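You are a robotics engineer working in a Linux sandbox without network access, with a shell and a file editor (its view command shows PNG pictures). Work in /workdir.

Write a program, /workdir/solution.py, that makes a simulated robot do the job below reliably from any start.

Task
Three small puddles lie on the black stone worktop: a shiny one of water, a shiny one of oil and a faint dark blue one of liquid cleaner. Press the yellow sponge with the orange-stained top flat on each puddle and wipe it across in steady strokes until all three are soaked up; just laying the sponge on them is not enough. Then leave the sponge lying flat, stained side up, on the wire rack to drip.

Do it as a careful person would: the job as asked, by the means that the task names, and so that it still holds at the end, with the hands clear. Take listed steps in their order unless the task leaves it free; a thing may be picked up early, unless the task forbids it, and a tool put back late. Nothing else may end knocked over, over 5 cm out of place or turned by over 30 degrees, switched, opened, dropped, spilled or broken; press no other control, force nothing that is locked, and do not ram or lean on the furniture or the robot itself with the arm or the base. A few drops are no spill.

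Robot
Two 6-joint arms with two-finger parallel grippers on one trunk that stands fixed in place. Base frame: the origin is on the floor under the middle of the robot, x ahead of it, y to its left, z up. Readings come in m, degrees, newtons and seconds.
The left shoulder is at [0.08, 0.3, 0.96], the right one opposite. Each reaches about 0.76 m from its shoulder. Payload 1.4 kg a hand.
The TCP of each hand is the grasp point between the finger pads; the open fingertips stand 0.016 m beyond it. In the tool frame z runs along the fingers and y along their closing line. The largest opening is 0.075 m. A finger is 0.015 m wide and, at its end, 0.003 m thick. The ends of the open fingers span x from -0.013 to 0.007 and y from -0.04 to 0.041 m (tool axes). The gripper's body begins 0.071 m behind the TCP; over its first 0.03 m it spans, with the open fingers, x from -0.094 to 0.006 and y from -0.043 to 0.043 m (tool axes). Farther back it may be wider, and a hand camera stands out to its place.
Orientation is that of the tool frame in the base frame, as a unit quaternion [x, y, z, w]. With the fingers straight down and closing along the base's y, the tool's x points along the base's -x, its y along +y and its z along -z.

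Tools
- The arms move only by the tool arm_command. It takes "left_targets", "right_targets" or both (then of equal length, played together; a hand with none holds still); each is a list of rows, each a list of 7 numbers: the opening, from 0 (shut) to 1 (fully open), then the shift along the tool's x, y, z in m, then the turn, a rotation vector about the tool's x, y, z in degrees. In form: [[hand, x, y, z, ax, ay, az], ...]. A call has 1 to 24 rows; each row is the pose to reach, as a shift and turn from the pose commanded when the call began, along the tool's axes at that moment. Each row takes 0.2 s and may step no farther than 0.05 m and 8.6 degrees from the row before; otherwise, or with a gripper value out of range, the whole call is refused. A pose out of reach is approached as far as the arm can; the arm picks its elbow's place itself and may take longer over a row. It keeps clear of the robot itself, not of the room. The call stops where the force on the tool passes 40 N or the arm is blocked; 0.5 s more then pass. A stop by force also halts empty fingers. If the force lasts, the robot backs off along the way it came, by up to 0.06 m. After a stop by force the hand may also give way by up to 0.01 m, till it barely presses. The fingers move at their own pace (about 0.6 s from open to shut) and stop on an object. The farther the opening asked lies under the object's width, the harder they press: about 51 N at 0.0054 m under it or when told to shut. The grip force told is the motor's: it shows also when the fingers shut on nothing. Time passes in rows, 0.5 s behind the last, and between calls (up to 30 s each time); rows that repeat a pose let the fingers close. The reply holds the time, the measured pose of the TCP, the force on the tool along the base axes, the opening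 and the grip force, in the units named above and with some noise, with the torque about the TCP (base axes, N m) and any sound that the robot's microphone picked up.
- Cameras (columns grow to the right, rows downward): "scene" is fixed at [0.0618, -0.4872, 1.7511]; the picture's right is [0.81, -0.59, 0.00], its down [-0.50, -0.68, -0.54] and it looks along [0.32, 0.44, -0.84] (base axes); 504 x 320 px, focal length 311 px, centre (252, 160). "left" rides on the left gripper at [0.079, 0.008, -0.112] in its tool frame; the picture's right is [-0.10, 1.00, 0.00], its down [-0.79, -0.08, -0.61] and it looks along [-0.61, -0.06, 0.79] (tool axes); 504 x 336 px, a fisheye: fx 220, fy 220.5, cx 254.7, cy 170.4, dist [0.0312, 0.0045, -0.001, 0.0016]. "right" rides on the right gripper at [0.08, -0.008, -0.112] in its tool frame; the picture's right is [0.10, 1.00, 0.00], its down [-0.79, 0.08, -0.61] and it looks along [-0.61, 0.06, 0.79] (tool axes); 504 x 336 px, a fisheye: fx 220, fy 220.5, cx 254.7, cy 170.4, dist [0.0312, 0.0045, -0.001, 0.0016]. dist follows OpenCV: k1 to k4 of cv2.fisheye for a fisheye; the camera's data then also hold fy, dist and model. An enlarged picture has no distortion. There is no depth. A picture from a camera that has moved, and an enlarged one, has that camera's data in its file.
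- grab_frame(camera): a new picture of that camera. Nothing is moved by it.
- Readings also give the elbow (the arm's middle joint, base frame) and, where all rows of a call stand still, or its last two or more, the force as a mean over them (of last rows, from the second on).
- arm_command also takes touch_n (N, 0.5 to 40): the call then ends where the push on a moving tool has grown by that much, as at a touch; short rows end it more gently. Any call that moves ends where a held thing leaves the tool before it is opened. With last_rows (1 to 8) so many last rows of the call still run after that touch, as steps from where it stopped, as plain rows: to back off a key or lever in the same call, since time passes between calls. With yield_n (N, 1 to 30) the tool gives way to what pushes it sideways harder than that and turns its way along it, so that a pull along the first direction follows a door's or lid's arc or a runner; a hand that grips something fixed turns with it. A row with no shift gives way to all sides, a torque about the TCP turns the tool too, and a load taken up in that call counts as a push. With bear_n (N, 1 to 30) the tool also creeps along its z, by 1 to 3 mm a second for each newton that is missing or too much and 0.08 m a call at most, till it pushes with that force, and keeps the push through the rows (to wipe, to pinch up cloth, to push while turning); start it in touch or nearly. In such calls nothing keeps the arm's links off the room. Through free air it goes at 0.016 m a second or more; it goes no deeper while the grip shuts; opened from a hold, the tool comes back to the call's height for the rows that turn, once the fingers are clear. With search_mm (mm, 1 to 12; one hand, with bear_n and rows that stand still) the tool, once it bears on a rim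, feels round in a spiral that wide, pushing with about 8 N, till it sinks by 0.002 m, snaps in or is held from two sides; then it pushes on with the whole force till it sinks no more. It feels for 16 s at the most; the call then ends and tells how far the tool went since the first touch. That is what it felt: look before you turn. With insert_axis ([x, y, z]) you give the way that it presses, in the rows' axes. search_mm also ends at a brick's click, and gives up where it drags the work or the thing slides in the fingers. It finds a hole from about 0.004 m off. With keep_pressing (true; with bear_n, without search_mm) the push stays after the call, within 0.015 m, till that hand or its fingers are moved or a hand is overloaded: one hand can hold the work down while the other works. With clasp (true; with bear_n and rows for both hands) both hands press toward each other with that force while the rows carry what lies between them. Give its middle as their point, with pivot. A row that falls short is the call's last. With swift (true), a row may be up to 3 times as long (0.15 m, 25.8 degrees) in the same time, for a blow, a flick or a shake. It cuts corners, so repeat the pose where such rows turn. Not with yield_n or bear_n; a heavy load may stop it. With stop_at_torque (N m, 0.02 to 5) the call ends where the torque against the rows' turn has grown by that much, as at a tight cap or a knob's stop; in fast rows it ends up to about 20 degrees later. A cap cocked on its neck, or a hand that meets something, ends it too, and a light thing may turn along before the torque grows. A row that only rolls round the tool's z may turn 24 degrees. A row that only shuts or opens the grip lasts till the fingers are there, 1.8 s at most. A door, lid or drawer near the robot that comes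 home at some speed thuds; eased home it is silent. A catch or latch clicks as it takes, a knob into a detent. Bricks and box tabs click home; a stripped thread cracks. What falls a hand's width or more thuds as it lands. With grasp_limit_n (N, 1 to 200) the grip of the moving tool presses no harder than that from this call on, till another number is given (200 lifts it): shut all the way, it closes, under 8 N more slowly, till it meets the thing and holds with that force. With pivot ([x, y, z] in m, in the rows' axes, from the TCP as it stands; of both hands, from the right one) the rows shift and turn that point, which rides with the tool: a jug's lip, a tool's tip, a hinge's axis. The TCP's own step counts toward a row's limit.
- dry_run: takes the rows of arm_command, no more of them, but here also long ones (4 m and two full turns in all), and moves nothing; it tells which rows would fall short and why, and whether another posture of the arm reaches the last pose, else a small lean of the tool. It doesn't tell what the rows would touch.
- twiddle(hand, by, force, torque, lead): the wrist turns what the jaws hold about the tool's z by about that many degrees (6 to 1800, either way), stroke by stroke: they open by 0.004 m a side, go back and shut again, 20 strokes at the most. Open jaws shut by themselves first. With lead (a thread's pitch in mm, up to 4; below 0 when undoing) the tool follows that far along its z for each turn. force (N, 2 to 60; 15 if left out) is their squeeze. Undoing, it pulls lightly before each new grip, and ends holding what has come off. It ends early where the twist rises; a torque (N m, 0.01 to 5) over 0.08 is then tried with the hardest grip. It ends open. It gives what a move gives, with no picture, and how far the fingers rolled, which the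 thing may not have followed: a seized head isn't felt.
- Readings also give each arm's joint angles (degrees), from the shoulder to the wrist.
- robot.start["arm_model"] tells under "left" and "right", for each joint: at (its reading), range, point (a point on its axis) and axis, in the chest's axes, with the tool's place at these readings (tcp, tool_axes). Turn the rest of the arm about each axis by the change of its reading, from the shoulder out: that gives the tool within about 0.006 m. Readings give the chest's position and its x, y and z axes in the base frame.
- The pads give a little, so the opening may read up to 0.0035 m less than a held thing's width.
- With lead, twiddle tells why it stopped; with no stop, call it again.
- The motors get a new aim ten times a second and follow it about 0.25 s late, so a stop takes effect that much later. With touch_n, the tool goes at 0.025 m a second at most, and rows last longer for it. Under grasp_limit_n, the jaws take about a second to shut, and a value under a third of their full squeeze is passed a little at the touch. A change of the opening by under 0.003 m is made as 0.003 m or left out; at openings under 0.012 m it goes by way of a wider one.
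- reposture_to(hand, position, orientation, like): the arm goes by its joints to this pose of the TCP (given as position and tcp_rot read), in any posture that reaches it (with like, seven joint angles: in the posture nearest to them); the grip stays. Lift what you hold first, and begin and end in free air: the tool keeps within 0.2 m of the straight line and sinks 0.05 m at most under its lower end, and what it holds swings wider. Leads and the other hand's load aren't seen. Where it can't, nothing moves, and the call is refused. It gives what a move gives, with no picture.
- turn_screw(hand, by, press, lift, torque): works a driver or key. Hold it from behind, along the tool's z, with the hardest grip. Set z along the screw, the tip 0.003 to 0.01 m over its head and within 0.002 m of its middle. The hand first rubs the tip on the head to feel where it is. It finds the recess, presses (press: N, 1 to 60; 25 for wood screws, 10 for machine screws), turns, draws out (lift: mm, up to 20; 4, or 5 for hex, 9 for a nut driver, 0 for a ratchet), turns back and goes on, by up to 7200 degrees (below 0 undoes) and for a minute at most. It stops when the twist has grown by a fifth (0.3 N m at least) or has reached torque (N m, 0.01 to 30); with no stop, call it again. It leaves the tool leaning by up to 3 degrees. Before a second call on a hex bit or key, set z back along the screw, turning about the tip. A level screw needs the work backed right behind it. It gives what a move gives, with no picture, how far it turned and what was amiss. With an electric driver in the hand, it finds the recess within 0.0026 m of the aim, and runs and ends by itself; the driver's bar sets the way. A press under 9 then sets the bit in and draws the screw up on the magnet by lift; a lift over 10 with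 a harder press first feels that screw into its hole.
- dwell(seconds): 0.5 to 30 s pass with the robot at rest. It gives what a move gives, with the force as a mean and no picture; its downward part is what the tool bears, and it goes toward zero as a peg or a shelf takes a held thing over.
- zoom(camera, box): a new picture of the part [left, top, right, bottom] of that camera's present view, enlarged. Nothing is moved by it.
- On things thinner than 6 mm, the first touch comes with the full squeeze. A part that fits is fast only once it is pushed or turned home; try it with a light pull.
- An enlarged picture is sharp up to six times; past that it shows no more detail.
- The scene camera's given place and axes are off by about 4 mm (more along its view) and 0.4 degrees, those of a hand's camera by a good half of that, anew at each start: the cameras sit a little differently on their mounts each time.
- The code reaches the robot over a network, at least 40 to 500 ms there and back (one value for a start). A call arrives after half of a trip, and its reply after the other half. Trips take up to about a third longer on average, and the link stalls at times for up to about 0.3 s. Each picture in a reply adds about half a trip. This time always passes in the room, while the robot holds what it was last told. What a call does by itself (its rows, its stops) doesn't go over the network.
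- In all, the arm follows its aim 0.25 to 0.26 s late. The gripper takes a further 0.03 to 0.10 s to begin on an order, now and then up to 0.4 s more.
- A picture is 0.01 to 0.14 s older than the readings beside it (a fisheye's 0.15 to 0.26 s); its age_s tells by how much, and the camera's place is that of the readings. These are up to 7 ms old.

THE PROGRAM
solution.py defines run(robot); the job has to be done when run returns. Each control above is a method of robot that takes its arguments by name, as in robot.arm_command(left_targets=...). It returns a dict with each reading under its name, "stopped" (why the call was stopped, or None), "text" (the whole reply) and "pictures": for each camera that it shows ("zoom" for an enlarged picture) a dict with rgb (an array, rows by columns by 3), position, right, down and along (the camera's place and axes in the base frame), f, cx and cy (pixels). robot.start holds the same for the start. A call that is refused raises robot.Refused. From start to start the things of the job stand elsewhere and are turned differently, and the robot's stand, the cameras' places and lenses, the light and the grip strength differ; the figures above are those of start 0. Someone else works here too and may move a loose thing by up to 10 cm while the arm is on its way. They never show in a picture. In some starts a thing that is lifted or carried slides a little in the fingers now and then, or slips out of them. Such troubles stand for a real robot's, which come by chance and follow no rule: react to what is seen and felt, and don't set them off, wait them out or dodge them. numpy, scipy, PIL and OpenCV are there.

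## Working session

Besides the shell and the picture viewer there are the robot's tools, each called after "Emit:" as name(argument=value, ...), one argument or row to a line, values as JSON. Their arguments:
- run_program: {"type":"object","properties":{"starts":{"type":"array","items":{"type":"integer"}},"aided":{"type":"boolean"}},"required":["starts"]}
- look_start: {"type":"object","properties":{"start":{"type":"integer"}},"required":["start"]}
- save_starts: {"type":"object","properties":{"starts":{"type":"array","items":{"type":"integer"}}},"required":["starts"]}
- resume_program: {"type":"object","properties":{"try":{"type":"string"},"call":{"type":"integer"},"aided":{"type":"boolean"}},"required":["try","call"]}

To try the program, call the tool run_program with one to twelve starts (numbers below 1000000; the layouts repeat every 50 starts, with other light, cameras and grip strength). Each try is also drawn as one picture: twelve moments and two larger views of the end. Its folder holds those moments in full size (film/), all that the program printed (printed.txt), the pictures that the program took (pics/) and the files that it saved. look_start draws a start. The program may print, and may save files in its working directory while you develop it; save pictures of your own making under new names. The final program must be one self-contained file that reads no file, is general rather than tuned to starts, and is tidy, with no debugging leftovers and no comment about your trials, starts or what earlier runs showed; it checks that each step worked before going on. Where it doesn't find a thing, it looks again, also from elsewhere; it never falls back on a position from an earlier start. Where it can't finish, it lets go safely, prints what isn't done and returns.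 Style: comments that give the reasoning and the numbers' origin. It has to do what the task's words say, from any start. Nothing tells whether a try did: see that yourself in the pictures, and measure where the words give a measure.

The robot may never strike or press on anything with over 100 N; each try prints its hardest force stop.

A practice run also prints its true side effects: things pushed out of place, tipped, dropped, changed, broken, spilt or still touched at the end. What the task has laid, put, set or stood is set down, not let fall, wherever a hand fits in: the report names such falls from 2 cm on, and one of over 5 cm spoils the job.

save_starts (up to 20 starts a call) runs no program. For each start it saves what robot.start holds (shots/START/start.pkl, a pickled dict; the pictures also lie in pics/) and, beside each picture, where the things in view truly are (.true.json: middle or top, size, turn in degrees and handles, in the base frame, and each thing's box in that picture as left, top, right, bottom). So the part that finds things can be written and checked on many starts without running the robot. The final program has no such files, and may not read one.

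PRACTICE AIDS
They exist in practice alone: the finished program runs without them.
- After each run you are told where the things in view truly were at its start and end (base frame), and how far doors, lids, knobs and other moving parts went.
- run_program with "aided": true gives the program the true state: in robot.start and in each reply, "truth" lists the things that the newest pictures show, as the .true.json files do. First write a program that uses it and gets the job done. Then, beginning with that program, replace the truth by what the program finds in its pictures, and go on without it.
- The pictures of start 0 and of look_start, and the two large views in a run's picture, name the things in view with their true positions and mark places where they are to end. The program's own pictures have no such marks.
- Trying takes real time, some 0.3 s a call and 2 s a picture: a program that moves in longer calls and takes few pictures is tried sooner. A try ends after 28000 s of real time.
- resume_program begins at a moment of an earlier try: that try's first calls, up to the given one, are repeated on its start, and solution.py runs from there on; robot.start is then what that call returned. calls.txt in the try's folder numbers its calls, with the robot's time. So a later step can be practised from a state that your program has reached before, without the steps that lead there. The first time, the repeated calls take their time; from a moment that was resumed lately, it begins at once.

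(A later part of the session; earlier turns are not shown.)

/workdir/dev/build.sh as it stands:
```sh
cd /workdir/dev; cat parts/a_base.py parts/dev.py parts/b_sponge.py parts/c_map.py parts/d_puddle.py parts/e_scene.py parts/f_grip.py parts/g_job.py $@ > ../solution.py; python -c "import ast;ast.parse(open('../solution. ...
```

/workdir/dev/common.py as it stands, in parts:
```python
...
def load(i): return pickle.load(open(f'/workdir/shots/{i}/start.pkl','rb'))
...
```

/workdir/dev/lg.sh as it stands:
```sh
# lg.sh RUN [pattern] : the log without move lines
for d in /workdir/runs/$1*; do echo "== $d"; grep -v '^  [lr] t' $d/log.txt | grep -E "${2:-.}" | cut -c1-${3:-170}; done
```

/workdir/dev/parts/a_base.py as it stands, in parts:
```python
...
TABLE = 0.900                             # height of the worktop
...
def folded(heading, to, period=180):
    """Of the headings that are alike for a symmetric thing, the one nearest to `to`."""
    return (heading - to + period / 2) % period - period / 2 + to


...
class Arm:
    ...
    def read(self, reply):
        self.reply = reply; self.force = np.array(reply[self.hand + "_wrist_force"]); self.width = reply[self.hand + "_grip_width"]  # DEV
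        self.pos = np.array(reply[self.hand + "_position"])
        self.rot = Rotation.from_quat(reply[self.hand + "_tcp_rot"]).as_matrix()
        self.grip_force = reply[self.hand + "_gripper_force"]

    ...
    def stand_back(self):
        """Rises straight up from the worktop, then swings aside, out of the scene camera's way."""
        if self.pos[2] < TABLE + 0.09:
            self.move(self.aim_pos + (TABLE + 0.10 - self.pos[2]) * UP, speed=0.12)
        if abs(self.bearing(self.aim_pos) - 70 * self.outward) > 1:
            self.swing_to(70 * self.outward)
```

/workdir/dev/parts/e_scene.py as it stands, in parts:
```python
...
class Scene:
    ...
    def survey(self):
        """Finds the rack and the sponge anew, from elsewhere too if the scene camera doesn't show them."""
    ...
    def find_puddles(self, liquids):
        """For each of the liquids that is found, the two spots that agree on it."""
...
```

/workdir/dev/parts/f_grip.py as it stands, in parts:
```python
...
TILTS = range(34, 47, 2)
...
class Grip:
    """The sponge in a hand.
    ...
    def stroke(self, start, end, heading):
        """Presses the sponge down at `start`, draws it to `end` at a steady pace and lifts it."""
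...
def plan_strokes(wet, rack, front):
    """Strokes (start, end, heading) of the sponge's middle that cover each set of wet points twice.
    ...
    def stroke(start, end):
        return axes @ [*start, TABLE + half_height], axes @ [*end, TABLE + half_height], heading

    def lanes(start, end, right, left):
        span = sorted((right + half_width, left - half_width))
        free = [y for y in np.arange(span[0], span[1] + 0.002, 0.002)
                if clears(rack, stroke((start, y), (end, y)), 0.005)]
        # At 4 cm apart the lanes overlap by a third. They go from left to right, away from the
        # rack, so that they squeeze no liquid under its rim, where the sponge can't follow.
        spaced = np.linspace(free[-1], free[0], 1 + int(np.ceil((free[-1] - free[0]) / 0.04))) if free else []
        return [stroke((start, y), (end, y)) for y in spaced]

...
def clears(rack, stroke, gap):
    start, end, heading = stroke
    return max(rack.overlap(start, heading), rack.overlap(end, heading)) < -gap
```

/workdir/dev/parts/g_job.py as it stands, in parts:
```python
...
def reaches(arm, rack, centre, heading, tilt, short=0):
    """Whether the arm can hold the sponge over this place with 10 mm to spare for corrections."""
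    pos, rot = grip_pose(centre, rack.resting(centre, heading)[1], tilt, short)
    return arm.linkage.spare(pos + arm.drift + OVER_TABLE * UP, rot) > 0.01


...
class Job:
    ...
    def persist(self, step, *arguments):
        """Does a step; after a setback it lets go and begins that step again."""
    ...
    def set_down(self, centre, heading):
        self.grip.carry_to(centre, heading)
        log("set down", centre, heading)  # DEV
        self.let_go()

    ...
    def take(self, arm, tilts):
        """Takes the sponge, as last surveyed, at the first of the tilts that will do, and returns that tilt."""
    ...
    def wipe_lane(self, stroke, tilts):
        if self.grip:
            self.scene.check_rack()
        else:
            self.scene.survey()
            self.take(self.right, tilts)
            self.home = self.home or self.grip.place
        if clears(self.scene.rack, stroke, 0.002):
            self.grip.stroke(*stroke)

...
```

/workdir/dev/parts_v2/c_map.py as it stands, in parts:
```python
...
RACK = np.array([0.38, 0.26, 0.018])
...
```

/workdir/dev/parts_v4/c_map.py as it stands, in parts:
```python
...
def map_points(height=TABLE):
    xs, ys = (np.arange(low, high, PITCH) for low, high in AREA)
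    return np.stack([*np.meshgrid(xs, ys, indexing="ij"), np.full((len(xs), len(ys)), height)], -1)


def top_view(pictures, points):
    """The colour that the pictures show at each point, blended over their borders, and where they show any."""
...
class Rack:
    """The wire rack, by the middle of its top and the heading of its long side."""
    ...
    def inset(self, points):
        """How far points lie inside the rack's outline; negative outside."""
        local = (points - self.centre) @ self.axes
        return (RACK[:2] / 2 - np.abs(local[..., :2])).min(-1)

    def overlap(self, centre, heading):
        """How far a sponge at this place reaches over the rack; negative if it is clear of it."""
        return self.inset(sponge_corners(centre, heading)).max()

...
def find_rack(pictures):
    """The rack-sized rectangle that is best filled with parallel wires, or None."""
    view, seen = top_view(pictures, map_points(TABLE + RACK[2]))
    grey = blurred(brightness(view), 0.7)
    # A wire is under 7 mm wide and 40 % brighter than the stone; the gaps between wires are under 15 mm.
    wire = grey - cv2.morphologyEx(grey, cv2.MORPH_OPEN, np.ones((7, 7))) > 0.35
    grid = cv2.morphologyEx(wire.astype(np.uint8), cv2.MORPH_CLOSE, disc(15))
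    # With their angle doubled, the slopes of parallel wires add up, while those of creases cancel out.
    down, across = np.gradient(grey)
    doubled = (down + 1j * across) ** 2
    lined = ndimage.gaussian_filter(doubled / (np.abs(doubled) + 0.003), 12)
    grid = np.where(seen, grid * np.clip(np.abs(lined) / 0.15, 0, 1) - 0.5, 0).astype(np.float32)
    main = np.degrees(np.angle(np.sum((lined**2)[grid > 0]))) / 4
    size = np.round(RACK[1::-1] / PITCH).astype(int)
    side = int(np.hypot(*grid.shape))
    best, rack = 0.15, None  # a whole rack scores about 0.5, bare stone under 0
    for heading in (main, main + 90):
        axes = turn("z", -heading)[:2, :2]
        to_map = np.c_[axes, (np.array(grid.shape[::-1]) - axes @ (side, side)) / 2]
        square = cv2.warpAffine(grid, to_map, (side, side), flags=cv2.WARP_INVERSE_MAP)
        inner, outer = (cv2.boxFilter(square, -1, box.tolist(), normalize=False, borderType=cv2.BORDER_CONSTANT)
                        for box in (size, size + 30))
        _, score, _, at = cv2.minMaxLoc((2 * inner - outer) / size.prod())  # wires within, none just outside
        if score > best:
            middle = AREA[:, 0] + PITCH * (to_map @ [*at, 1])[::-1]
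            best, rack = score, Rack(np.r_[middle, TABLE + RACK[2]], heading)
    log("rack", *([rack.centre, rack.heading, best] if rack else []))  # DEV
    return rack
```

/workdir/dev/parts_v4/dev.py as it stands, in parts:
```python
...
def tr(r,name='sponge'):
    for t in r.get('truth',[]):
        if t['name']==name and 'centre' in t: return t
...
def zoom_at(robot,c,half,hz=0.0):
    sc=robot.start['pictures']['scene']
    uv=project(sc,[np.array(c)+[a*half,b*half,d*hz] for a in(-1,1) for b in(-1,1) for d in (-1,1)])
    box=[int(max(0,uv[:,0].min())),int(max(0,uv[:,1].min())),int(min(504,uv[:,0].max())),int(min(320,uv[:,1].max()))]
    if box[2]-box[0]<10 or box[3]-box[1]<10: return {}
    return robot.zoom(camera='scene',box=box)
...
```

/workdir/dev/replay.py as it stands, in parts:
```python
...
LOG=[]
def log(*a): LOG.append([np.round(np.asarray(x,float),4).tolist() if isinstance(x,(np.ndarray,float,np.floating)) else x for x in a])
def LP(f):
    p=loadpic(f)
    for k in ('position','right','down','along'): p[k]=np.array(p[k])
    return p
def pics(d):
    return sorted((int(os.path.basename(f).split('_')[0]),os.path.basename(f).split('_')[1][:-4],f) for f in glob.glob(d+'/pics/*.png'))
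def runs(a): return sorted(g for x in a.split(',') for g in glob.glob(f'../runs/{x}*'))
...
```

View /workdir/view/a.png

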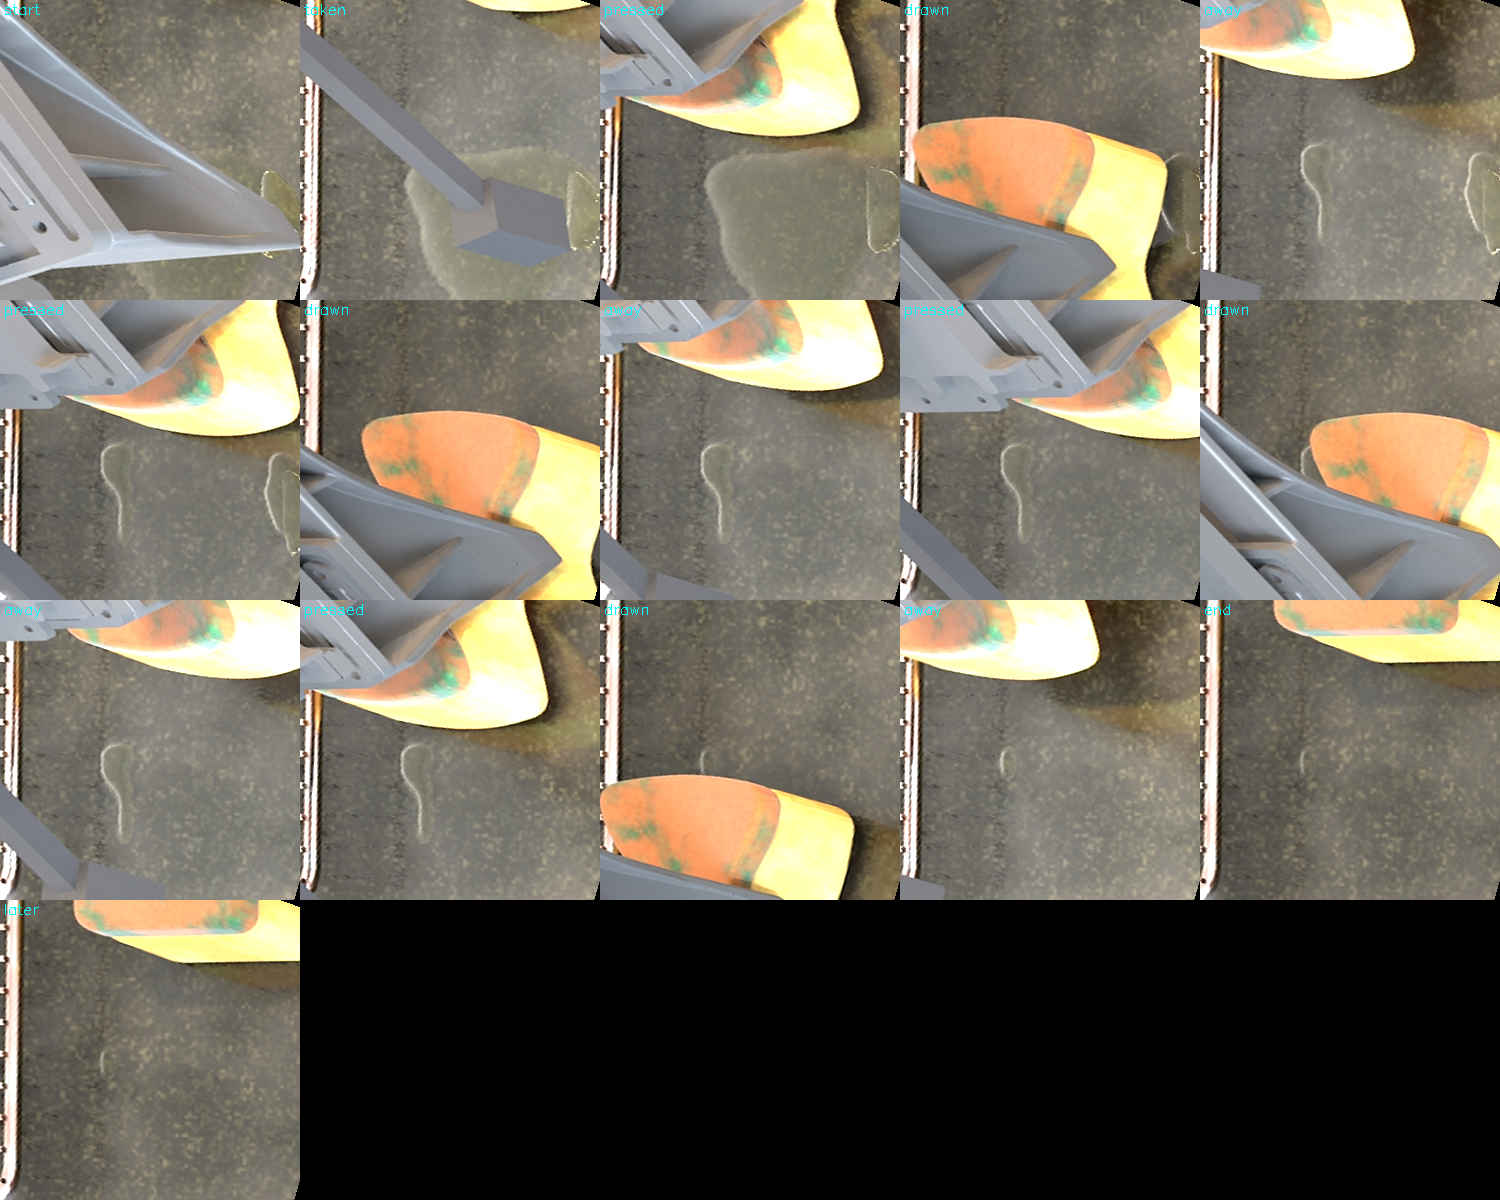

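```bash
cd /workdir/dev; cat > t_rb.py <<'E'
from replay import *
seen=set(); np.set_printoptions(precision=1,suppress=True,linewidth=200); E=[]
for d in runs('025,026,028,029,032'):
    s=int(d.split('start')[1])
    if s in seen: continue
    seen.add(s); T=json.load(open(f'../shots/{s%50}/pics/000_scene.true.json'))['things']
    rk=[t for t in T if 'rack' in t['name'] and 'top' in t][0]; sp=[t for t in T if t['name']=='sponge'][0]
    txt=open(d+'/log.txt').read(); m=re.search(r'^rack (\[.*?\]) (\S+)',txt,re.M); blk=txt[m.end():]; blk=blk[:re.search(r'^(rack|take|aligned)',blk,re.M).start()]
    f=max(re.findall(r'scene fit (\[.*?\]) (\S+) (\S+)',blk),key=lambda x:float(x[2]))
    er=1000*(np.array(eval(m[1]))-rk['top'])[:2]; es=1000*(np.array(eval(f[0]))-sp['centre'])[:2]
    cam=LP(d+'/pics/000_scene.png')['position']; v=(np.array(rk['top'])-cam); 
    print(s,'rack err',er,'sponge err',es,'diff',er-es,'ray slope',(v[:2]/-v[2]*10).round(1),'hd',round(float(m[2])-folded(rk.get('yaw',0),0),1)); E.append(np.r_[er-es,v[:2]/-v[2]])
E=np.array(E); print(E[:,:2].mean(0),E[:,:2].std(0),np.polyfit(E[:,3],E[:,1],1))
E
python t_rb.py
```

```text
219 rack err [-1.9  5.1] sponge err [0.1 5.5] diff [-2.  -0.4] ray slope [ 3.6 -4.9] hd -0.4
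246 rack err [-4.3 -6. ] sponge err [-5.7 -9. ] diff [1.4 3. ] ray slope [-4.5 -8.3] hd -0.5
262 rack err [-8.1 -6.5] sponge err [ 1.6 -1.8] diff [-9.7 -4.7] ray slope [-7.7  8.5] hd -0.7
10 rack err [ 0.2 -0.3] sponge err [2.7 4.8] diff [-2.5 -5.1] ray slope [-8.1 13.1] hd 1.1
27 rack err [ 4.5 -1.4] sponge err [2.6 2.7] diff [ 1.9 -4.1] ray slope [-2.5  7.3] hd 0.2
40 rack err [ -2.6 -11.7] sponge err [ -2.2 -16.2] diff [-0.4  4.5] ray slope [-4.2 -7.2] hd -0.2
117 rack err [-3.7 -5.5] sponge err [-2.1 -2.3] diff [-1.6 -3.2] ray slope [4.4 8.9] hd -0.3
16 rack err [-10.9   8.9] sponge err [-10.4   8.1] diff [-0.5  0.8] ray slope [ 7. -5.] hd 0.5
248 rack err [-5. -3.] sponge err [-8.7 -3.6] diff [3.7 0.6] ray slope [-6.2  1.9] hd -0.6
45 rack err [ 6.1 -1.5] sponge err [ 6.3 -5.5] diff [-0.2  4. ] ray slope [ 4.7 -4.2] hd -0.0
46 rack err [-7.8 -5.5] sponge err [-4.4  0.3] diff [-3.4 -5.8] ray slope [-9.7  8. ] hd 1.1
5 rack err [ 2.3 -1.1] sponge err [0.7 2.5] diff [ 1.6 -3.6] ray slope [-2.3  8.5] hd 0.4
109 rack err [-3.9 -9.4] sponge err [ 2.8 -4.2] diff [-6.7 -5.2] ray slope [-9.7 10.8] hd 1.2
305 rack err [-8.1 -3.5] sponge err [-6.2  2.2] diff [-1.9 -5.7] ray slope [5.6 9.8] hd 0.0
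306 rack err [4.7 1.1] sponge err [2.7 7.2] diff [ 2.  -6.1] ray slope [-10.4   4.9] hd -0.4
315 rack err [ 2.6 -0.3] sponge err [3.6 3.3] diff [-1.  -3.6] ray slope [5.3 6.2] hd 0.2
316 rack err [ 1.4 -7.1] sponge err [ 2.8 -9.4] diff [-1.4  2.3] ray slope [ 5.4 -3.7] hd 0.4
317 rack err [ 5.4 15.5] sponge err [ 2.5 17.4] diff [ 2.9 -1.9] ray slope [-6.3 11. ] hd 0.1
319 rack err [ -8.2 -20.4] sponge err [ -7.  -12.7] diff [-1.2 -7.7] ray slope [ 5.4 14.3] hd 0.1
330 rack err [-7.7  2.5] sponge err [-10.4  -0.7] diff [2.7 3.2] ray slope [-10.8   1.9] hd 0.3
338 rack err [-5.  -2.2] sponge err [-5.3 -4.9] diff [0.3 2.7] ray slope [-8.1 -4.3] hd -0.2
340 rack err [9.3 2.9] sponge err [9.6 7.2] diff [-0.3 -4.3] ray slope [6.2 6.6] hd -0.5
345 rack err [-2.7  0.4] sponge err [-1.8  5.2] diff [-0.9 -4.8] ray slope [ 1.5 10.8] hd -0.1
346 rack err [10.3  0. ] sponge err [5.5 1.9] diff [ 4.8 -1.9] ray slope [-9.7  9.5] hd -0.4
348 rack err [-6.9 -8.3] sponge err [-5.3 -2.4] diff [-1.6 -5.9] ray slope [ 9.5 12.2] hd -0.9
[-0.6 -2.1] [3.  3.6] [-4.6  0. ]
```

```bash
cd /workdir/dev; python - <<'E'
from replay import *
G=[]
for s in range(50):
    T=json.load(open(f'../shots/{s}/pics/000_scene.true.json'))['things']; rk=[t for t in T if 'rack' in t['name'] and 'top' in t][0]
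    top=np.array(rk['top']); nom=np.round((top[:2]-[0.6,0.16])/0.05)*0.05
    r=Rack(top,folded(rk['yaw'],0)); G.append((round(-1000*float(r.inset(np.r_[nom+[0.475,0.016],0.9]))),s,(top[:2]-nom-[0.6,0.16]).round(3).tolist(),folded(rk['yaw'],0)))
print(sorted(G))
E
```

```text
[(14, 1, [0.0, -0.0], 0.0), (14, 2, [0.0, 0.0], 0.0), (14, 3, [0.0, 0.0], 0.0), (14, 4, [0.0, 0.0], 0.0), (14, 5, [0.0, 0.0], 0.0), (14, 7, [0.0, 0.0], 0.0), (14, 8, [0.0, 0.0], 0.0), (14, 9, [0.0, 0.0], 0.0), (14, 10, [0.0, 0.0], 0.0), (14, 11, [0.0, 0.0], 0.0), (14, 12, [0.0, 0.0], 0.0), (14, 13, [0.0, 0.0], 0.0), (14, 14, [0.0, 0.0], 0.0), (14, 15, [0.0, 0.0], 0.0), (14, 16, [0.0, 0.0], 0.0), (14, 18, [0.0, 0.0], 0.0), (14, 19, [0.0, 0.0], 0.0), (14, 20, [0.0, 0.0], 0.0), (14, 21, [0.0, 0.0], 0.0), (14, 22, [0.0, 0.0], 0.0), (14, 23, [0.0, 0.0], 0.0), (14, 24, [0.0, 0.0], 0.0), (14, 25, [0.0, 0.0], 0.0), (14, 26, [0.0, 0.0], 0.0), (14, 27, [0.0, 0.0], 0.0), (14, 28, [0.0, 0.0], 0.0), (14, 29, [0.0, 0.0], 0.0), (14, 30, [0.0, 0.0], 0.0), (14, 31, [0.0, 0.0], 0.0), (14, 32, [0.0, 0.0], 0.0), (14, 33, [0.0, -0.0], 0.0), (14, 34, [0.0, 0.0], 0.0), (14, 35, [0.0, 0.0], 0.0), (14, 36, [0.0, 0.0], 0.0), (14, 37, [0.0, 0.0], 0.0), (14, 39, [0.0, 0.0], 0.0), (14, 40, [0.0, 0.0], 0.0), (14, 41, [0.0, 0.0], 0.0), (14, 42, [0.0, 0.0], 0.0), (14, 43, [0.0, 0.0], 0.0), (14, 44, [0.0, 0.0], 0.0), (14, 45, [0.0, -0.0], 0.0), (14, 46, [0.0, -0.0], 0.0), (14, 48, [0.0, -0.0], 0.0), (14, 49, [0.0, 0.0], 0.0), (18, 17, [-0.01, 0.004], 0.0), (20, 6, [-0.001, 0.017], 5.0), (26, 47, [-0.011, 0.01], -1.0), (27, 0, [-0.007, 0.011], -1.0), (41, 38, [0.0, 0.019], -4.0)]
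```

```bash
cd /workdir/dev; python - <<'E'
def sub(f,a,b):
    s=open(f).read(); assert s.count(a)==1,(f,a,s.count(a)); open(f,'w').write(s.replace(a,b))
sub('parts/c_map.py','''    view, seen = top_view(pictures, map_points(TABLE + RACK[2]))
''','''    view, seen = top_view(pictures, map_points(TABLE + RACK[2] - 0.0045))  # the rim's middle lies that much lower
''')
sub('parts/f_grip.py','''        free = [y for y in np.arange(span[0], span[1] + 0.002, 0.002)
                if clears(rack, stroke((start, y), (end, y)), 0.005)]
''','''        # A puddle may come within 15 mm of the rack, so the lanes may come within 3, about their own error.
        free = [y for y in np.arange(span[0], span[1] + 0.001, 0.001)
                if clears(rack, stroke((start, y), (end, y)), 0.003)]
''')
sub('parts/g_job.py','if clears(self.scene.rack, stroke, 0.002):','if clears(self.scene.rack, stroke, 0):')
E
cat > t_rb2.py <<'E'
from replay import *
seen=set(); np.set_printoptions(precision=1,suppress=True,linewidth=200); E=[]
for d in runs('025,026,028,029,032'):
    s=int(d.split('start')[1])
    if s in seen: continue
    seen.add(s); T=json.load(open(f'../shots/{s%50}/pics/000_scene.true.json'))['things']
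    rk=[t for t in T if 'rack' in t['name'] and 'top' in t][0]; sp=[t for t in T if t['name']=='sponge'][0]
    txt=open(d+'/log.txt').read(); m=re.search(r'^rack (\[.*?\]) (\S+)',txt,re.M); blk=txt[m.end():]; blk=blk[:re.search(r'^(rack|take|aligned)',blk,re.M).start()]
    f=max(re.findall(r'scene fit (\[.*?\]) (\S+) (\S+)',blk),key=lambda x:float(x[2]))
    P=[p for p in pics(d) if p[0]>0]; code=''.join({'zoom':'z','scene':'s'}.get(p[1],'h') for p in P); mm=re.search(r's(z{5,6})',code)
    r=find_rack([LP(p[2]) for p in P[mm.start(1):mm.end(1)]])
    true=Rack(np.array(rk['top']),folded(rk['yaw'],0)); es=(np.array(eval(f[0]))-sp['centre'])*[1,1,0]
    q=true.centre+true.axes@[-0.125,-0.13,0]+es
    cam=LP(d+'/pics/000_scene.png')['position']; v=(np.array(rk['top'])-cam)
    E.append([1000*float(r.inset(q)),v[1]/-v[2]]); print(s,np.array(E[-1]),LOG[-1][-1])
E=np.array(E); print(E.mean(0),E.std(0),np.polyfit(E[:,1],E[:,0],1))
E
python t_rb2.py | tr '\n' ';'
```

```text
219 [ 2.5 -0.5] 0.4004;246 [ 1.  -0.8] 0.4848;262 [0.3 0.8] 0.5027;10 [1.4 1.3] 0.489;27 [0.6 0.7] 0.5531;40 [ 0.1 -0.7] 0.4688;117 [-1.5  0.9] 0.5392;16 [ 1.4 -0.5] 0.383;248 [-2.8  0.2] 0.4532;45 [-1.8 -0.4] 0.3225;46 [4.1 0.8] 0.5244;5 [-0.6  0.8] 0.5512;109 [3.7 1.1] 0.5045;305 [-0.3  1. ] 0.5492;306 [3.3 0.5] 0.4814;315 [0.1 0.6] 0.5526;316 [-0.5 -0.4] 0.3772;317 [-2.8  1.1] 0.492;319 [1.8 1.4] 0.4944;330 [-4.8  0.2] 0.5132;338 [-0.2 -0.4] 0.4881;340 [-0.8  0.7] 0.5563;345 [-0.5  1.1] 0.5348;346 [-2.9  0.9] 0.5048;348 [-2.1  1.2] 0.5322;[-0.1  0.5] [2.1 0.7] [-0.  -0.1];
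```

```bash
cd /workdir/dev; cat > x7.py <<'E'


# ---- dev: watch the oil round each stroke
def snap(robot,c,tag,keep=False):
    r=robot.grab_frame(camera='scene'); t=tr(r); rk=[t for t in r['truth'] if 'rack' in t['name'] and 'top' in t][0]
    log('SNAP',tag,np.round(-1000*np.sort(Rack(np.array(rk['top']),rk['yaw']).inset(np.array(t['corners'])))[-2:]) if t else None,rk['top'],rk['yaw'])
    if keep:
        import pickle; SN.append((tag,zoom_at(robot,c,0.06)['pictures']['zoom'],c)); pickle.dump(SN,open('snaps.pkl','wb'))
SN=[]
def run(robot):
    job=Job(robot); sc=job.scene
    puddles=sc.find_puddles(['oil','cleaner']); c=sc.rack.centre+[-0.125,-0.165,-0.018]
    wet={l:np.vstack([s.points for s in p]) for l,p in puddles.items()}
    strokes=[s for s in plan_strokes(wet.values(),sc.rack,sc.front) if s[0][1]>sc.rack.centre[1]-0.24 and s[0][0]<sc.rack.centre[0]-0.04]
    tilts = [tilt for tilt in TILTS if all(reaches(job.right, sc.rack, start, heading, tilt) for start, _, heading in plan_strokes(wet.values(),sc.rack,sc.front))] or [46]
    job.persist(lambda:(sc.survey(),snap(robot,c,'start',True),job.take(job.right,tilts)))
    g=job.grip; _carry=Grip.carry
    def carry(self,poses,**o):
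        _carry(self,poses,**o)
        if 'bear_n' in o and gap<0.015: snap(robot,c,('pressed' if not poses else 'drawn')+f' plan {1000*gap:.0f}')
    Grip.carry=carry
    for s in strokes[:4]:
        gap=-max(sc.rack.overlap(s[0],s[2]),sc.rack.overlap(s[1],s[2])); g.stroke(*s)
    job.set_down(strokes[0][0]+[0.0,-0.13,0],0); sc.stand_back(); snap(robot,c,'end',True)
E
sh build.sh x7.py
```

```text
(no output)
```

Emit:
run_program(
  starts=[319,305,262,345,301,302,307,310],
  aided=true,
)

```text
start 319: the program ran to its end; ended at 186 s after 168 calls; force stops 0; side effects: none; picture: runs/036_start319/film.png
truly, at the start (base frame, m): sponge middle [0.651, -0.032, 0.917]; drying rack top [0.65, 0.16, 0.918], turned 0.0 degrees; drying rack middle [0.65, 0.16, 0.909], turned 0.0 degrees; top left island unit drawer middle [0.617, -0.04, 0.769], slid to 0.0 (shut 0.0, open 0.475)
truly, at the end (base frame, m): sponge middle [0.585, -0.14, 0.917]; drying rack top [0.65, 0.16, 0.918], turned 0.0 degrees
truly, parts that move: top left island unit drawer slides from 0 (shut) to 475 (open) mm: 0 at the start, 0 to 0 on the way, 0 at the end; second left island unit drawer slides from 0 (shut) to 475 (open) mm: 0 at the start, 0 to 0 on the way, 0 at the end; third left island unit drawer slides from 0 (shut) to 475 (open) mm: 0 at the start, 0 to 0 on the way, 0 at the end

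start 305: the program ran to its end; ended at 146 s after 148 calls; force stops 0; side effects: none; picture: runs/036_start305/film.png
truly, at the start (base frame, m): sponge middle [0.653, -0.09, 0.917]; drying rack top [0.65, 0.11, 0.918], turned 0.0 degrees; drying rack middle [0.65, 0.11, 0.909], turned 0.0 degrees; top left island unit drawer middle [0.617, -0.09, 0.769], slid to 0.0 (shut 0.0, open 0.475)
truly, at the end (base frame, m): sponge middle [0.589, -0.182, 0.917]; drying rack top [0.65, 0.11, 0.918], turned 0.0 degrees
truly, parts that move: top left island unit drawer slides from 0 (shut) to 475 (open) mm: 0 at the start, 0 to 0 on the way, 0 at the end; second left island unit drawer slides from 0 (shut) to 475 (open) mm: 0 at the start, 0 to 0 on the way, 0 at the end; third left island unit drawer slides from 0 (shut) to 475 (open) mm: 0 at the start, 0 to 0 on the way, 0 at the end

start 262: the program ran to its end; ended at 125 s after 117 calls; force stops 0; side effects: none; picture: runs/036_start262/film.png
truly, at the start (base frame, m): sponge middle [0.568, -0.035, 0.917]; drying rack top [0.6, 0.16, 0.918], turned 0.0 degrees; drying rack middle [0.6, 0.16, 0.909], turned 0.0 degrees
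truly, at the end (base frame, m): sponge middle [0.545, -0.137, 0.917]; drying rack top [0.6, 0.16, 0.918], turned 0.0 degrees
truly, parts that move: top left island unit drawer slides from 0 (shut) to 475 (open) mm: 0 at the start, 0 to 0 on the way, 0 at the end; second left island unit drawer slides from 0 (shut) to 475 (open) mm: 0 at the start, 0 to 0 on the way, 0 at the end; third left island unit drawer slides from 0 (shut) to 475 (open) mm: 0 at the start, 0 to 0 on the way, 0 at the end

start 345: the program ran to its end; ended at 158 s after 137 calls; force stops 0; side effects: none; picture: runs/036_start345/film.png
truly, at the start (base frame, m): sponge middle [0.636, 0.029, 0.917]; drying rack top [0.65, 0.21, 0.918], turned 0.0 degrees; drying rack middle [0.65, 0.21, 0.909], turned 0.0 degrees; top left island unit drawer middle [0.617, 0.01, 0.769], slid to 0.0 (shut 0.0, open 0.475); middle island unit drawer middle [0.617, -0.6, 0.768], slid to 0.0 (shut 0.0, open 0.475)
truly, at the end (base frame, m): sponge middle [0.583, -0.086, 0.917]; drying rack top [0.65, 0.21, 0.918], turned 0.0 degrees
truly, parts that move: top left island unit drawer slides from 0 (shut) to 475 (open) mm: 0 at the start, 0 to 0 on the way, 0 at the end; middle island unit drawer slides from 0 (shut) to 475 (open) mm: 0 at the start, 0 to 0 on the way, 0 at the end; second left island unit drawer slides from 0 (shut) to 475 (open) mm: 0 at the start, 0 to 0 on the way, 0 at the end; third left island unit drawer slides from 0 (shut) to 475 (open) mm: 0 at the start, 0 to 0 on the way, 0 at the end

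start 301: the program ran to its end; ended at 126 s after 121 calls; force stops 0; side effects: none; picture: runs/036_start301/film.png
truly, at the start (base frame, m): sponge middle [0.577, 0.0, 0.917]; drying rack top [0.6, 0.21, 0.918], turned 0.0 degrees; drying rack middle [0.6, 0.21, 0.909], turned 0.0 degrees; middle island unit drawer middle [0.567, -0.6, 0.768], slid to 0.0 (shut 0.0, open 0.475)
truly, at the end (base frame, m): sponge middle [0.545, -0.09, 0.917]; drying rack top [0.6, 0.21, 0.918], turned 0.0 degrees
truly, parts that move: middle island unit drawer slides from 0 (shut) to 475 (open) mm: 0 at the start, 0 to 0 on the way, 0 at the end; top left island unit drawer slides from 0 (shut) to 475 (open) mm: 0 at the start, 0 to 0 on the way, 0 at the end; second left island unit drawer slides from 0 (shut) to 475 (open) mm: 0 at the start, 0 to 0 on the way, 0 at the end; third left island unit drawer slides from 0 (shut) to 475 (open) mm: 0 at the start, 0 to 0 on the way, 0 at the end

start 302: the program ran to its end; ended at 107 s after 105 calls; force stops 0; side effects: none; picture: runs/036_start302/film.png
truly, at the start (base frame, m): sponge middle [0.569, -0.039, 0.917]; drying rack top [0.6, 0.16, 0.918], turned 0.0 degrees; drying rack middle [0.6, 0.16, 0.909], turned 0.0 degrees
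truly, at the end (base frame, m): sponge middle [0.542, -0.128, 0.917]; drying rack top [0.6, 0.16, 0.918], turned 0.0 degrees
truly, parts that move: top left island unit drawer slides from 0 (shut) to 475 (open) mm: 0 at the start, 0 to 0 on the way, 0 at the end; second left island unit drawer slides from 0 (shut) to 475 (open) mm: 0 at the start, 0 to 0 on the way, 0 at the end; third left island unit drawer slides from 0 (shut) to 475 (open) mm: 0 at the start, 0 to 0 on the way, 0 at the end

start 307: the program ran to its end; ended at 154 s after 123 calls; force stops 0; side effects: none; picture: runs/036_start307/film.png
truly, at the start (base frame, m): sponge middle [0.599, -0.092, 0.917]; drying rack top [0.6, 0.11, 0.918], turned 0.0 degrees; drying rack middle [0.6, 0.11, 0.909], turned 0.0 degrees
truly, at the end (base frame, m): sponge middle [0.534, -0.184, 0.917]; drying rack top [0.6, 0.11, 0.918], turned 0.0 degrees
truly, parts that move: top left island unit drawer slides from 0 (shut) to 475 (open) mm: 0 at the start, 0 to 0 on the way, 0 at the end; second left island unit drawer slides from 0 (shut) to 475 (open) mm: 0 at the start, 0 to 0 on the way, 0 at the end; third left island unit drawer slides from 0 (shut) to 475 (open) mm: 0 at the start, 0 to 0 on the way, 0 at the end

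start 310: the program ran to its end; ended at 137 s after 130 calls; force stops 0; side effects: none; picture: runs/036_start310/film.png
truly, at the start (base frame, m): sponge middle [0.581, -0.049, 0.917]; drying rack top [0.6, 0.16, 0.918], turned 0.0 degrees; drying rack middle [0.6, 0.16, 0.909], turned 0.0 degrees
truly, at the end (base frame, m): sponge middle [0.538, -0.134, 0.917]; drying rack top [0.6, 0.16, 0.918], turned 0.0 degrees
truly, parts that move: top left island unit drawer slides from 0 (shut) to 475 (open) mm: 0 at the start, 0 to 0 on the way, 0 at the end; second left island unit drawer slides from 0 (shut) to 475 (open) mm: 0 at the start, 0 to 0 on the way, 0 at the end; third left island unit drawer slides from 0 (shut) to 475 (open) mm: 0 at the start, 0 to 0 on the way, 0 at the end
```

```bash
cd /workdir/dev; ls; ls parts; sh lg.sh 036 SNAP | head -80; cat t_snap.py; cat x7.py
```

```text
build.sh
common.py
e1.py
e2.py
e3.py
e4.py
e5.py
e6.py
e7.py
e8.py
e9.py
ends.py
final.sh
inj1.py
inj2.py
inj3.py
kin.py
lg.sh
lib0.py
look.py
mk_set.py
parts
parts_v1
parts_v2
parts_v3
parts_v4
replay.py
sheet.py
sightR.pkl
sights.pkl
solution_021.py
stats.py
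t_all.py
t_ba.py
t_bring.py
t_col.py
t_corr.py
t_e.py
t_edge.py
t_end.py
t_fing.py
t_fing2.py
t_fing3.py
t_fit.py
t_h317.py
t_hand.py
t_ik.py
t_low.py
t_mos.py
t_occ.py
t_plan.py
t_plan2.py
t_pud.py
t_rack.py
t_rb.py
t_rb2.py
t_reach.py
t_rem.py
t_ring.py
t_ring2.py
t_ring3.py
t_s2.py
t_sight.py
t_size.py
t_snap.py
t_stain.py
t_watch.py
v1.py
x1.py
x2.py
x3.py
x4.py
x5.py
x6.py
x7.py
a_base.py
b_sponge.py
c_map.py
d_puddle.py
dev.py
e_scene.py
f_grip.py
g_job.py
== /workdir/runs/036_start262
SNAP start [47.0, 25.0] [0.6, 0.16, 0.918] 0.0
SNAP start [47.0, 25.0] [0.6, 0.16, 0.918] 0.0
SNAP pressed plan 10 [20.0, 18.0] [0.6, 0.16, 0.918] 0.0
SNAP drawn plan 10 [25.0, 23.0] [0.6, 0.16, 0.918] 0.0
SNAP pressed plan 4 [9.0, 7.0] [0.6, 0.16, 0.918] 0.0
SNAP drawn plan 4 [37.0, 21.0] [0.6, 0.16, 0.918] 0.0
SNAP end [137.0, 137.0] [0.6, 0.16, 0.918] 0.0
== /workdir/runs/036_start301
SNAP start [57.0, 43.0] [0.6, 0.21, 0.918] 0.0
SNAP pressed plan 7 [6.0, 5.0] [0.6, 0.21, 0.918] 0.0
SNAP drawn plan 7 [18.0, 7.0] [0.6, 0.21, 0.918] 0.0
SNAP pressed plan 3 [1.0, -0.0] [0.6, 0.21, 0.918] 0.0
SNAP drawn plan 3 [45.0, 5.0] [0.6, 0.21, 0.918] 0.0
SNAP end [143.0, 137.0] [0.6, 0.21, 0.918] 0.0
== /workdir/runs/036_start302
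SNAP start [44.0, 34.0] [0.6, 0.16, 0.918] 0.0
SNAP pressed plan 7 [2.0, 1.0] [0.6, 0.16, 0.918] 0.0
SNAP drawn plan 7 [23.0, 6.0] [0.6, 0.16, 0.918] 0.0
SNAP pressed plan 4 [-0.0, -0.0] [0.6, 0.16, 0.918] 0.0
SNAP drawn plan 4 [51.0, 4.0] [0.6, 0.16, 0.918] 0.0
SNAP end [128.0, 128.0] [0.6, 0.16, 0.918] 0.0
== /workdir/runs/036_start305
SNAP start [58.0, 26.0] [0.65, 0.11, 0.918] 0.0
SNAP pressed plan 4 [10.0, 8.0] [0.65, 0.11, 0.918] 0.0
SNAP drawn plan 4 [21.0, 12.0] [0.65, 0.11, 0.918] 0.0
SNAP pressed plan 2 [1.0, -0.0] [0.65, 0.11, 0.918] 0.0
SNAP drawn plan 2 [47.0, 10.0] [0.65, 0.11, 0.918] 0.0
SNAP end [132.0, 132.0] [0.65, 0.11, 0.918] 0.0
== /workdir/runs/036_start307
SNAP start [46.0, 38.0] [0.6, 0.11, 0.918] 0.0
SNAP pressed plan 2 [8.0, 8.0] [0.6, 0.11, 0.918] 0.0
SNAP drawn plan 2 [21.0, 9.0] [0.6, 0.11, 0.918] 0.0
SNAP pressed plan 2 [2.0, 1.0] [0.6, 0.11, 0.918] 0.0
SNAP drawn plan 2 [49.0, 6.0] [0.6, 0.11, 0.918] 0.0
SNAP end [135.0, 133.0] [0.6, 0.11, 0.918] 0.0
== /workdir/runs/036_start310
SNAP start [55.0, 44.0] [0.6, 0.16, 0.918] 0.0
SNAP start [55.0, 44.0] [0.6, 0.16, 0.918] 0.0
SNAP pressed plan 6 [8.0, 6.0] [0.6, 0.16, 0.918] 0.0
SNAP drawn plan 6 [20.0, 7.0] [0.6, 0.16, 0.918] 0.0
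SNAP pressed plan 3 [-0.0, -0.0] [0.6, 0.16, 0.918] 0.0
SNAP drawn plan 3 [47.0, 5.0] [0.6, 0.16, 0.918] 0.0
SNAP end [134.0, 133.0] [0.6, 0.16, 0.918] 0.0
== /workdir/runs/036_start319
SNAP start [37.0, 28.0] [0.65, 0.16, 0.918] 0.0
SNAP start [37.0, 28.0] [0.65, 0.16, 0.918] 0.0
SNAP pressed plan 11 [18.0, 17.0] [0.65, 0.16, 0.918] 0.0
SNAP drawn plan 11 [19.0, 18.0] [0.65, 0.16, 0.918] 0.0
SNAP pressed plan 4 [1.0, 1.0] [0.65, 0.16, 0.918] 0.0
SNAP drawn plan 4 [45.0, 9.0] [0.65, 0.16, 0.918] 0.0
SNAP end [141.0, 140.0] [0.65, 0.16, 0.918] 0.0
== /workdir/runs/036_start345
SNAP start [26.0, 17.0] [0.65, 0.21, 0.918] 0.0
SNAP pressed plan 9 [11.0, 11.0] [0.65, 0.21, 0.918] 0.0
SNAP drawn plan 9 [19.0, 17.0] [0.65, 0.21, 0.918] 0.0
SNAP pressed plan 4 [2.0, 1.0] [0.65, 0.21, 0.918] 0.0
SNAP drawn plan 4 [41.0, 13.0] [0.65, 0.21, 0.918] 0.0
SNAP end [137.0, 135.0] [0.65, 0.21, 0.918] 0.0
from replay import *
SN=pickle.load(open(runs(sys.argv[1])[int(sys.argv[2]) if len(sys.argv)>2 else 0]+'/snaps.pkl','rb')); ims=[]
for tag,p,c in SN:
    xs,ys=c[0]+np.arange(-0.06,0.06,0.0004),c[1]+np.arange(-0.06,0.06,0.0004)
    pts=np.stack([*np.meshgrid(xs,ys,indexing='ij'),np.full((len(xs),len(ys)),TABLE)],-1)[:300,:300]
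    im,ok=top_view([p],pts); v=np.ascontiguousarray(gam(np.clip(im*1.6,0,255),0.8)[::-1,::-1]); cv2.putText(v,tag,(3,14),0,0.5,(0,255,255),1); ims.append(v)
save('../view/a.png',tile(ims,5))


# ---- dev: watch the oil round each stroke
def snap(robot,c,tag,keep=False):
    r=robot.grab_frame(camera='scene'); t=tr(r); rk=[t for t in r['truth'] if 'rack' in t['name'] and 'top' in t][0]
    log('SNAP',tag,np.round(-1000*np.sort(Rack(np.array(rk['top']),rk['yaw']).inset(np.array(t['corners'])))[-2:]) if t else None,rk['top'],rk['yaw'])
    if keep:
        import pickle; SN.append((tag,zoom_at(robot,c,0.06)['pictures']['zoom'],c)); pickle.dump(SN,open('snaps.pkl','wb'))
SN=[]
def run(robot):
    job=Job(robot); sc=job.scene
    puddles=sc.find_puddles(['oil','cleaner']); c=sc.rack.centre+[-0.125,-0.165,-0.018]
    wet={l:np.vstack([s.points for s in p]) for l,p in puddles.items()}
    strokes=[s for s in plan_strokes(wet.values(),sc.rack,sc.front) if s[0][1]>sc.rack.centre[1]-0.24 and s[0][0]<sc.rack.centre[0]-0.04]
    tilts = [tilt for tilt in TILTS if all(reaches(job.right, sc.rack, start, heading, tilt) for start, _, heading in plan_strokes(wet.values(),sc.rack,sc.front))] or [46]
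    job.persist(lambda:(sc.survey(),snap(robot,c,'start',True),job.take(job.right,tilts)))
    g=job.grip; _carry=Grip.carry
    def carry(self,poses,**o):
        _carry(self,poses,**o)
        if 'bear_n' in o and gap<0.015: snap(robot,c,('pressed' if not poses else 'drawn')+f' plan {1000*gap:.0f}')
    Grip.carry=carry
    for s in strokes[:4]:
        gap=-max(sc.rack.overlap(s[0],s[2]),sc.rack.overlap(s[1],s[2])); g.stroke(*s)
    job.set_down(strokes[0][0]+[0.0,-0.13,0],0); sc.stand_back(); snap(robot,c,'end',True)
```

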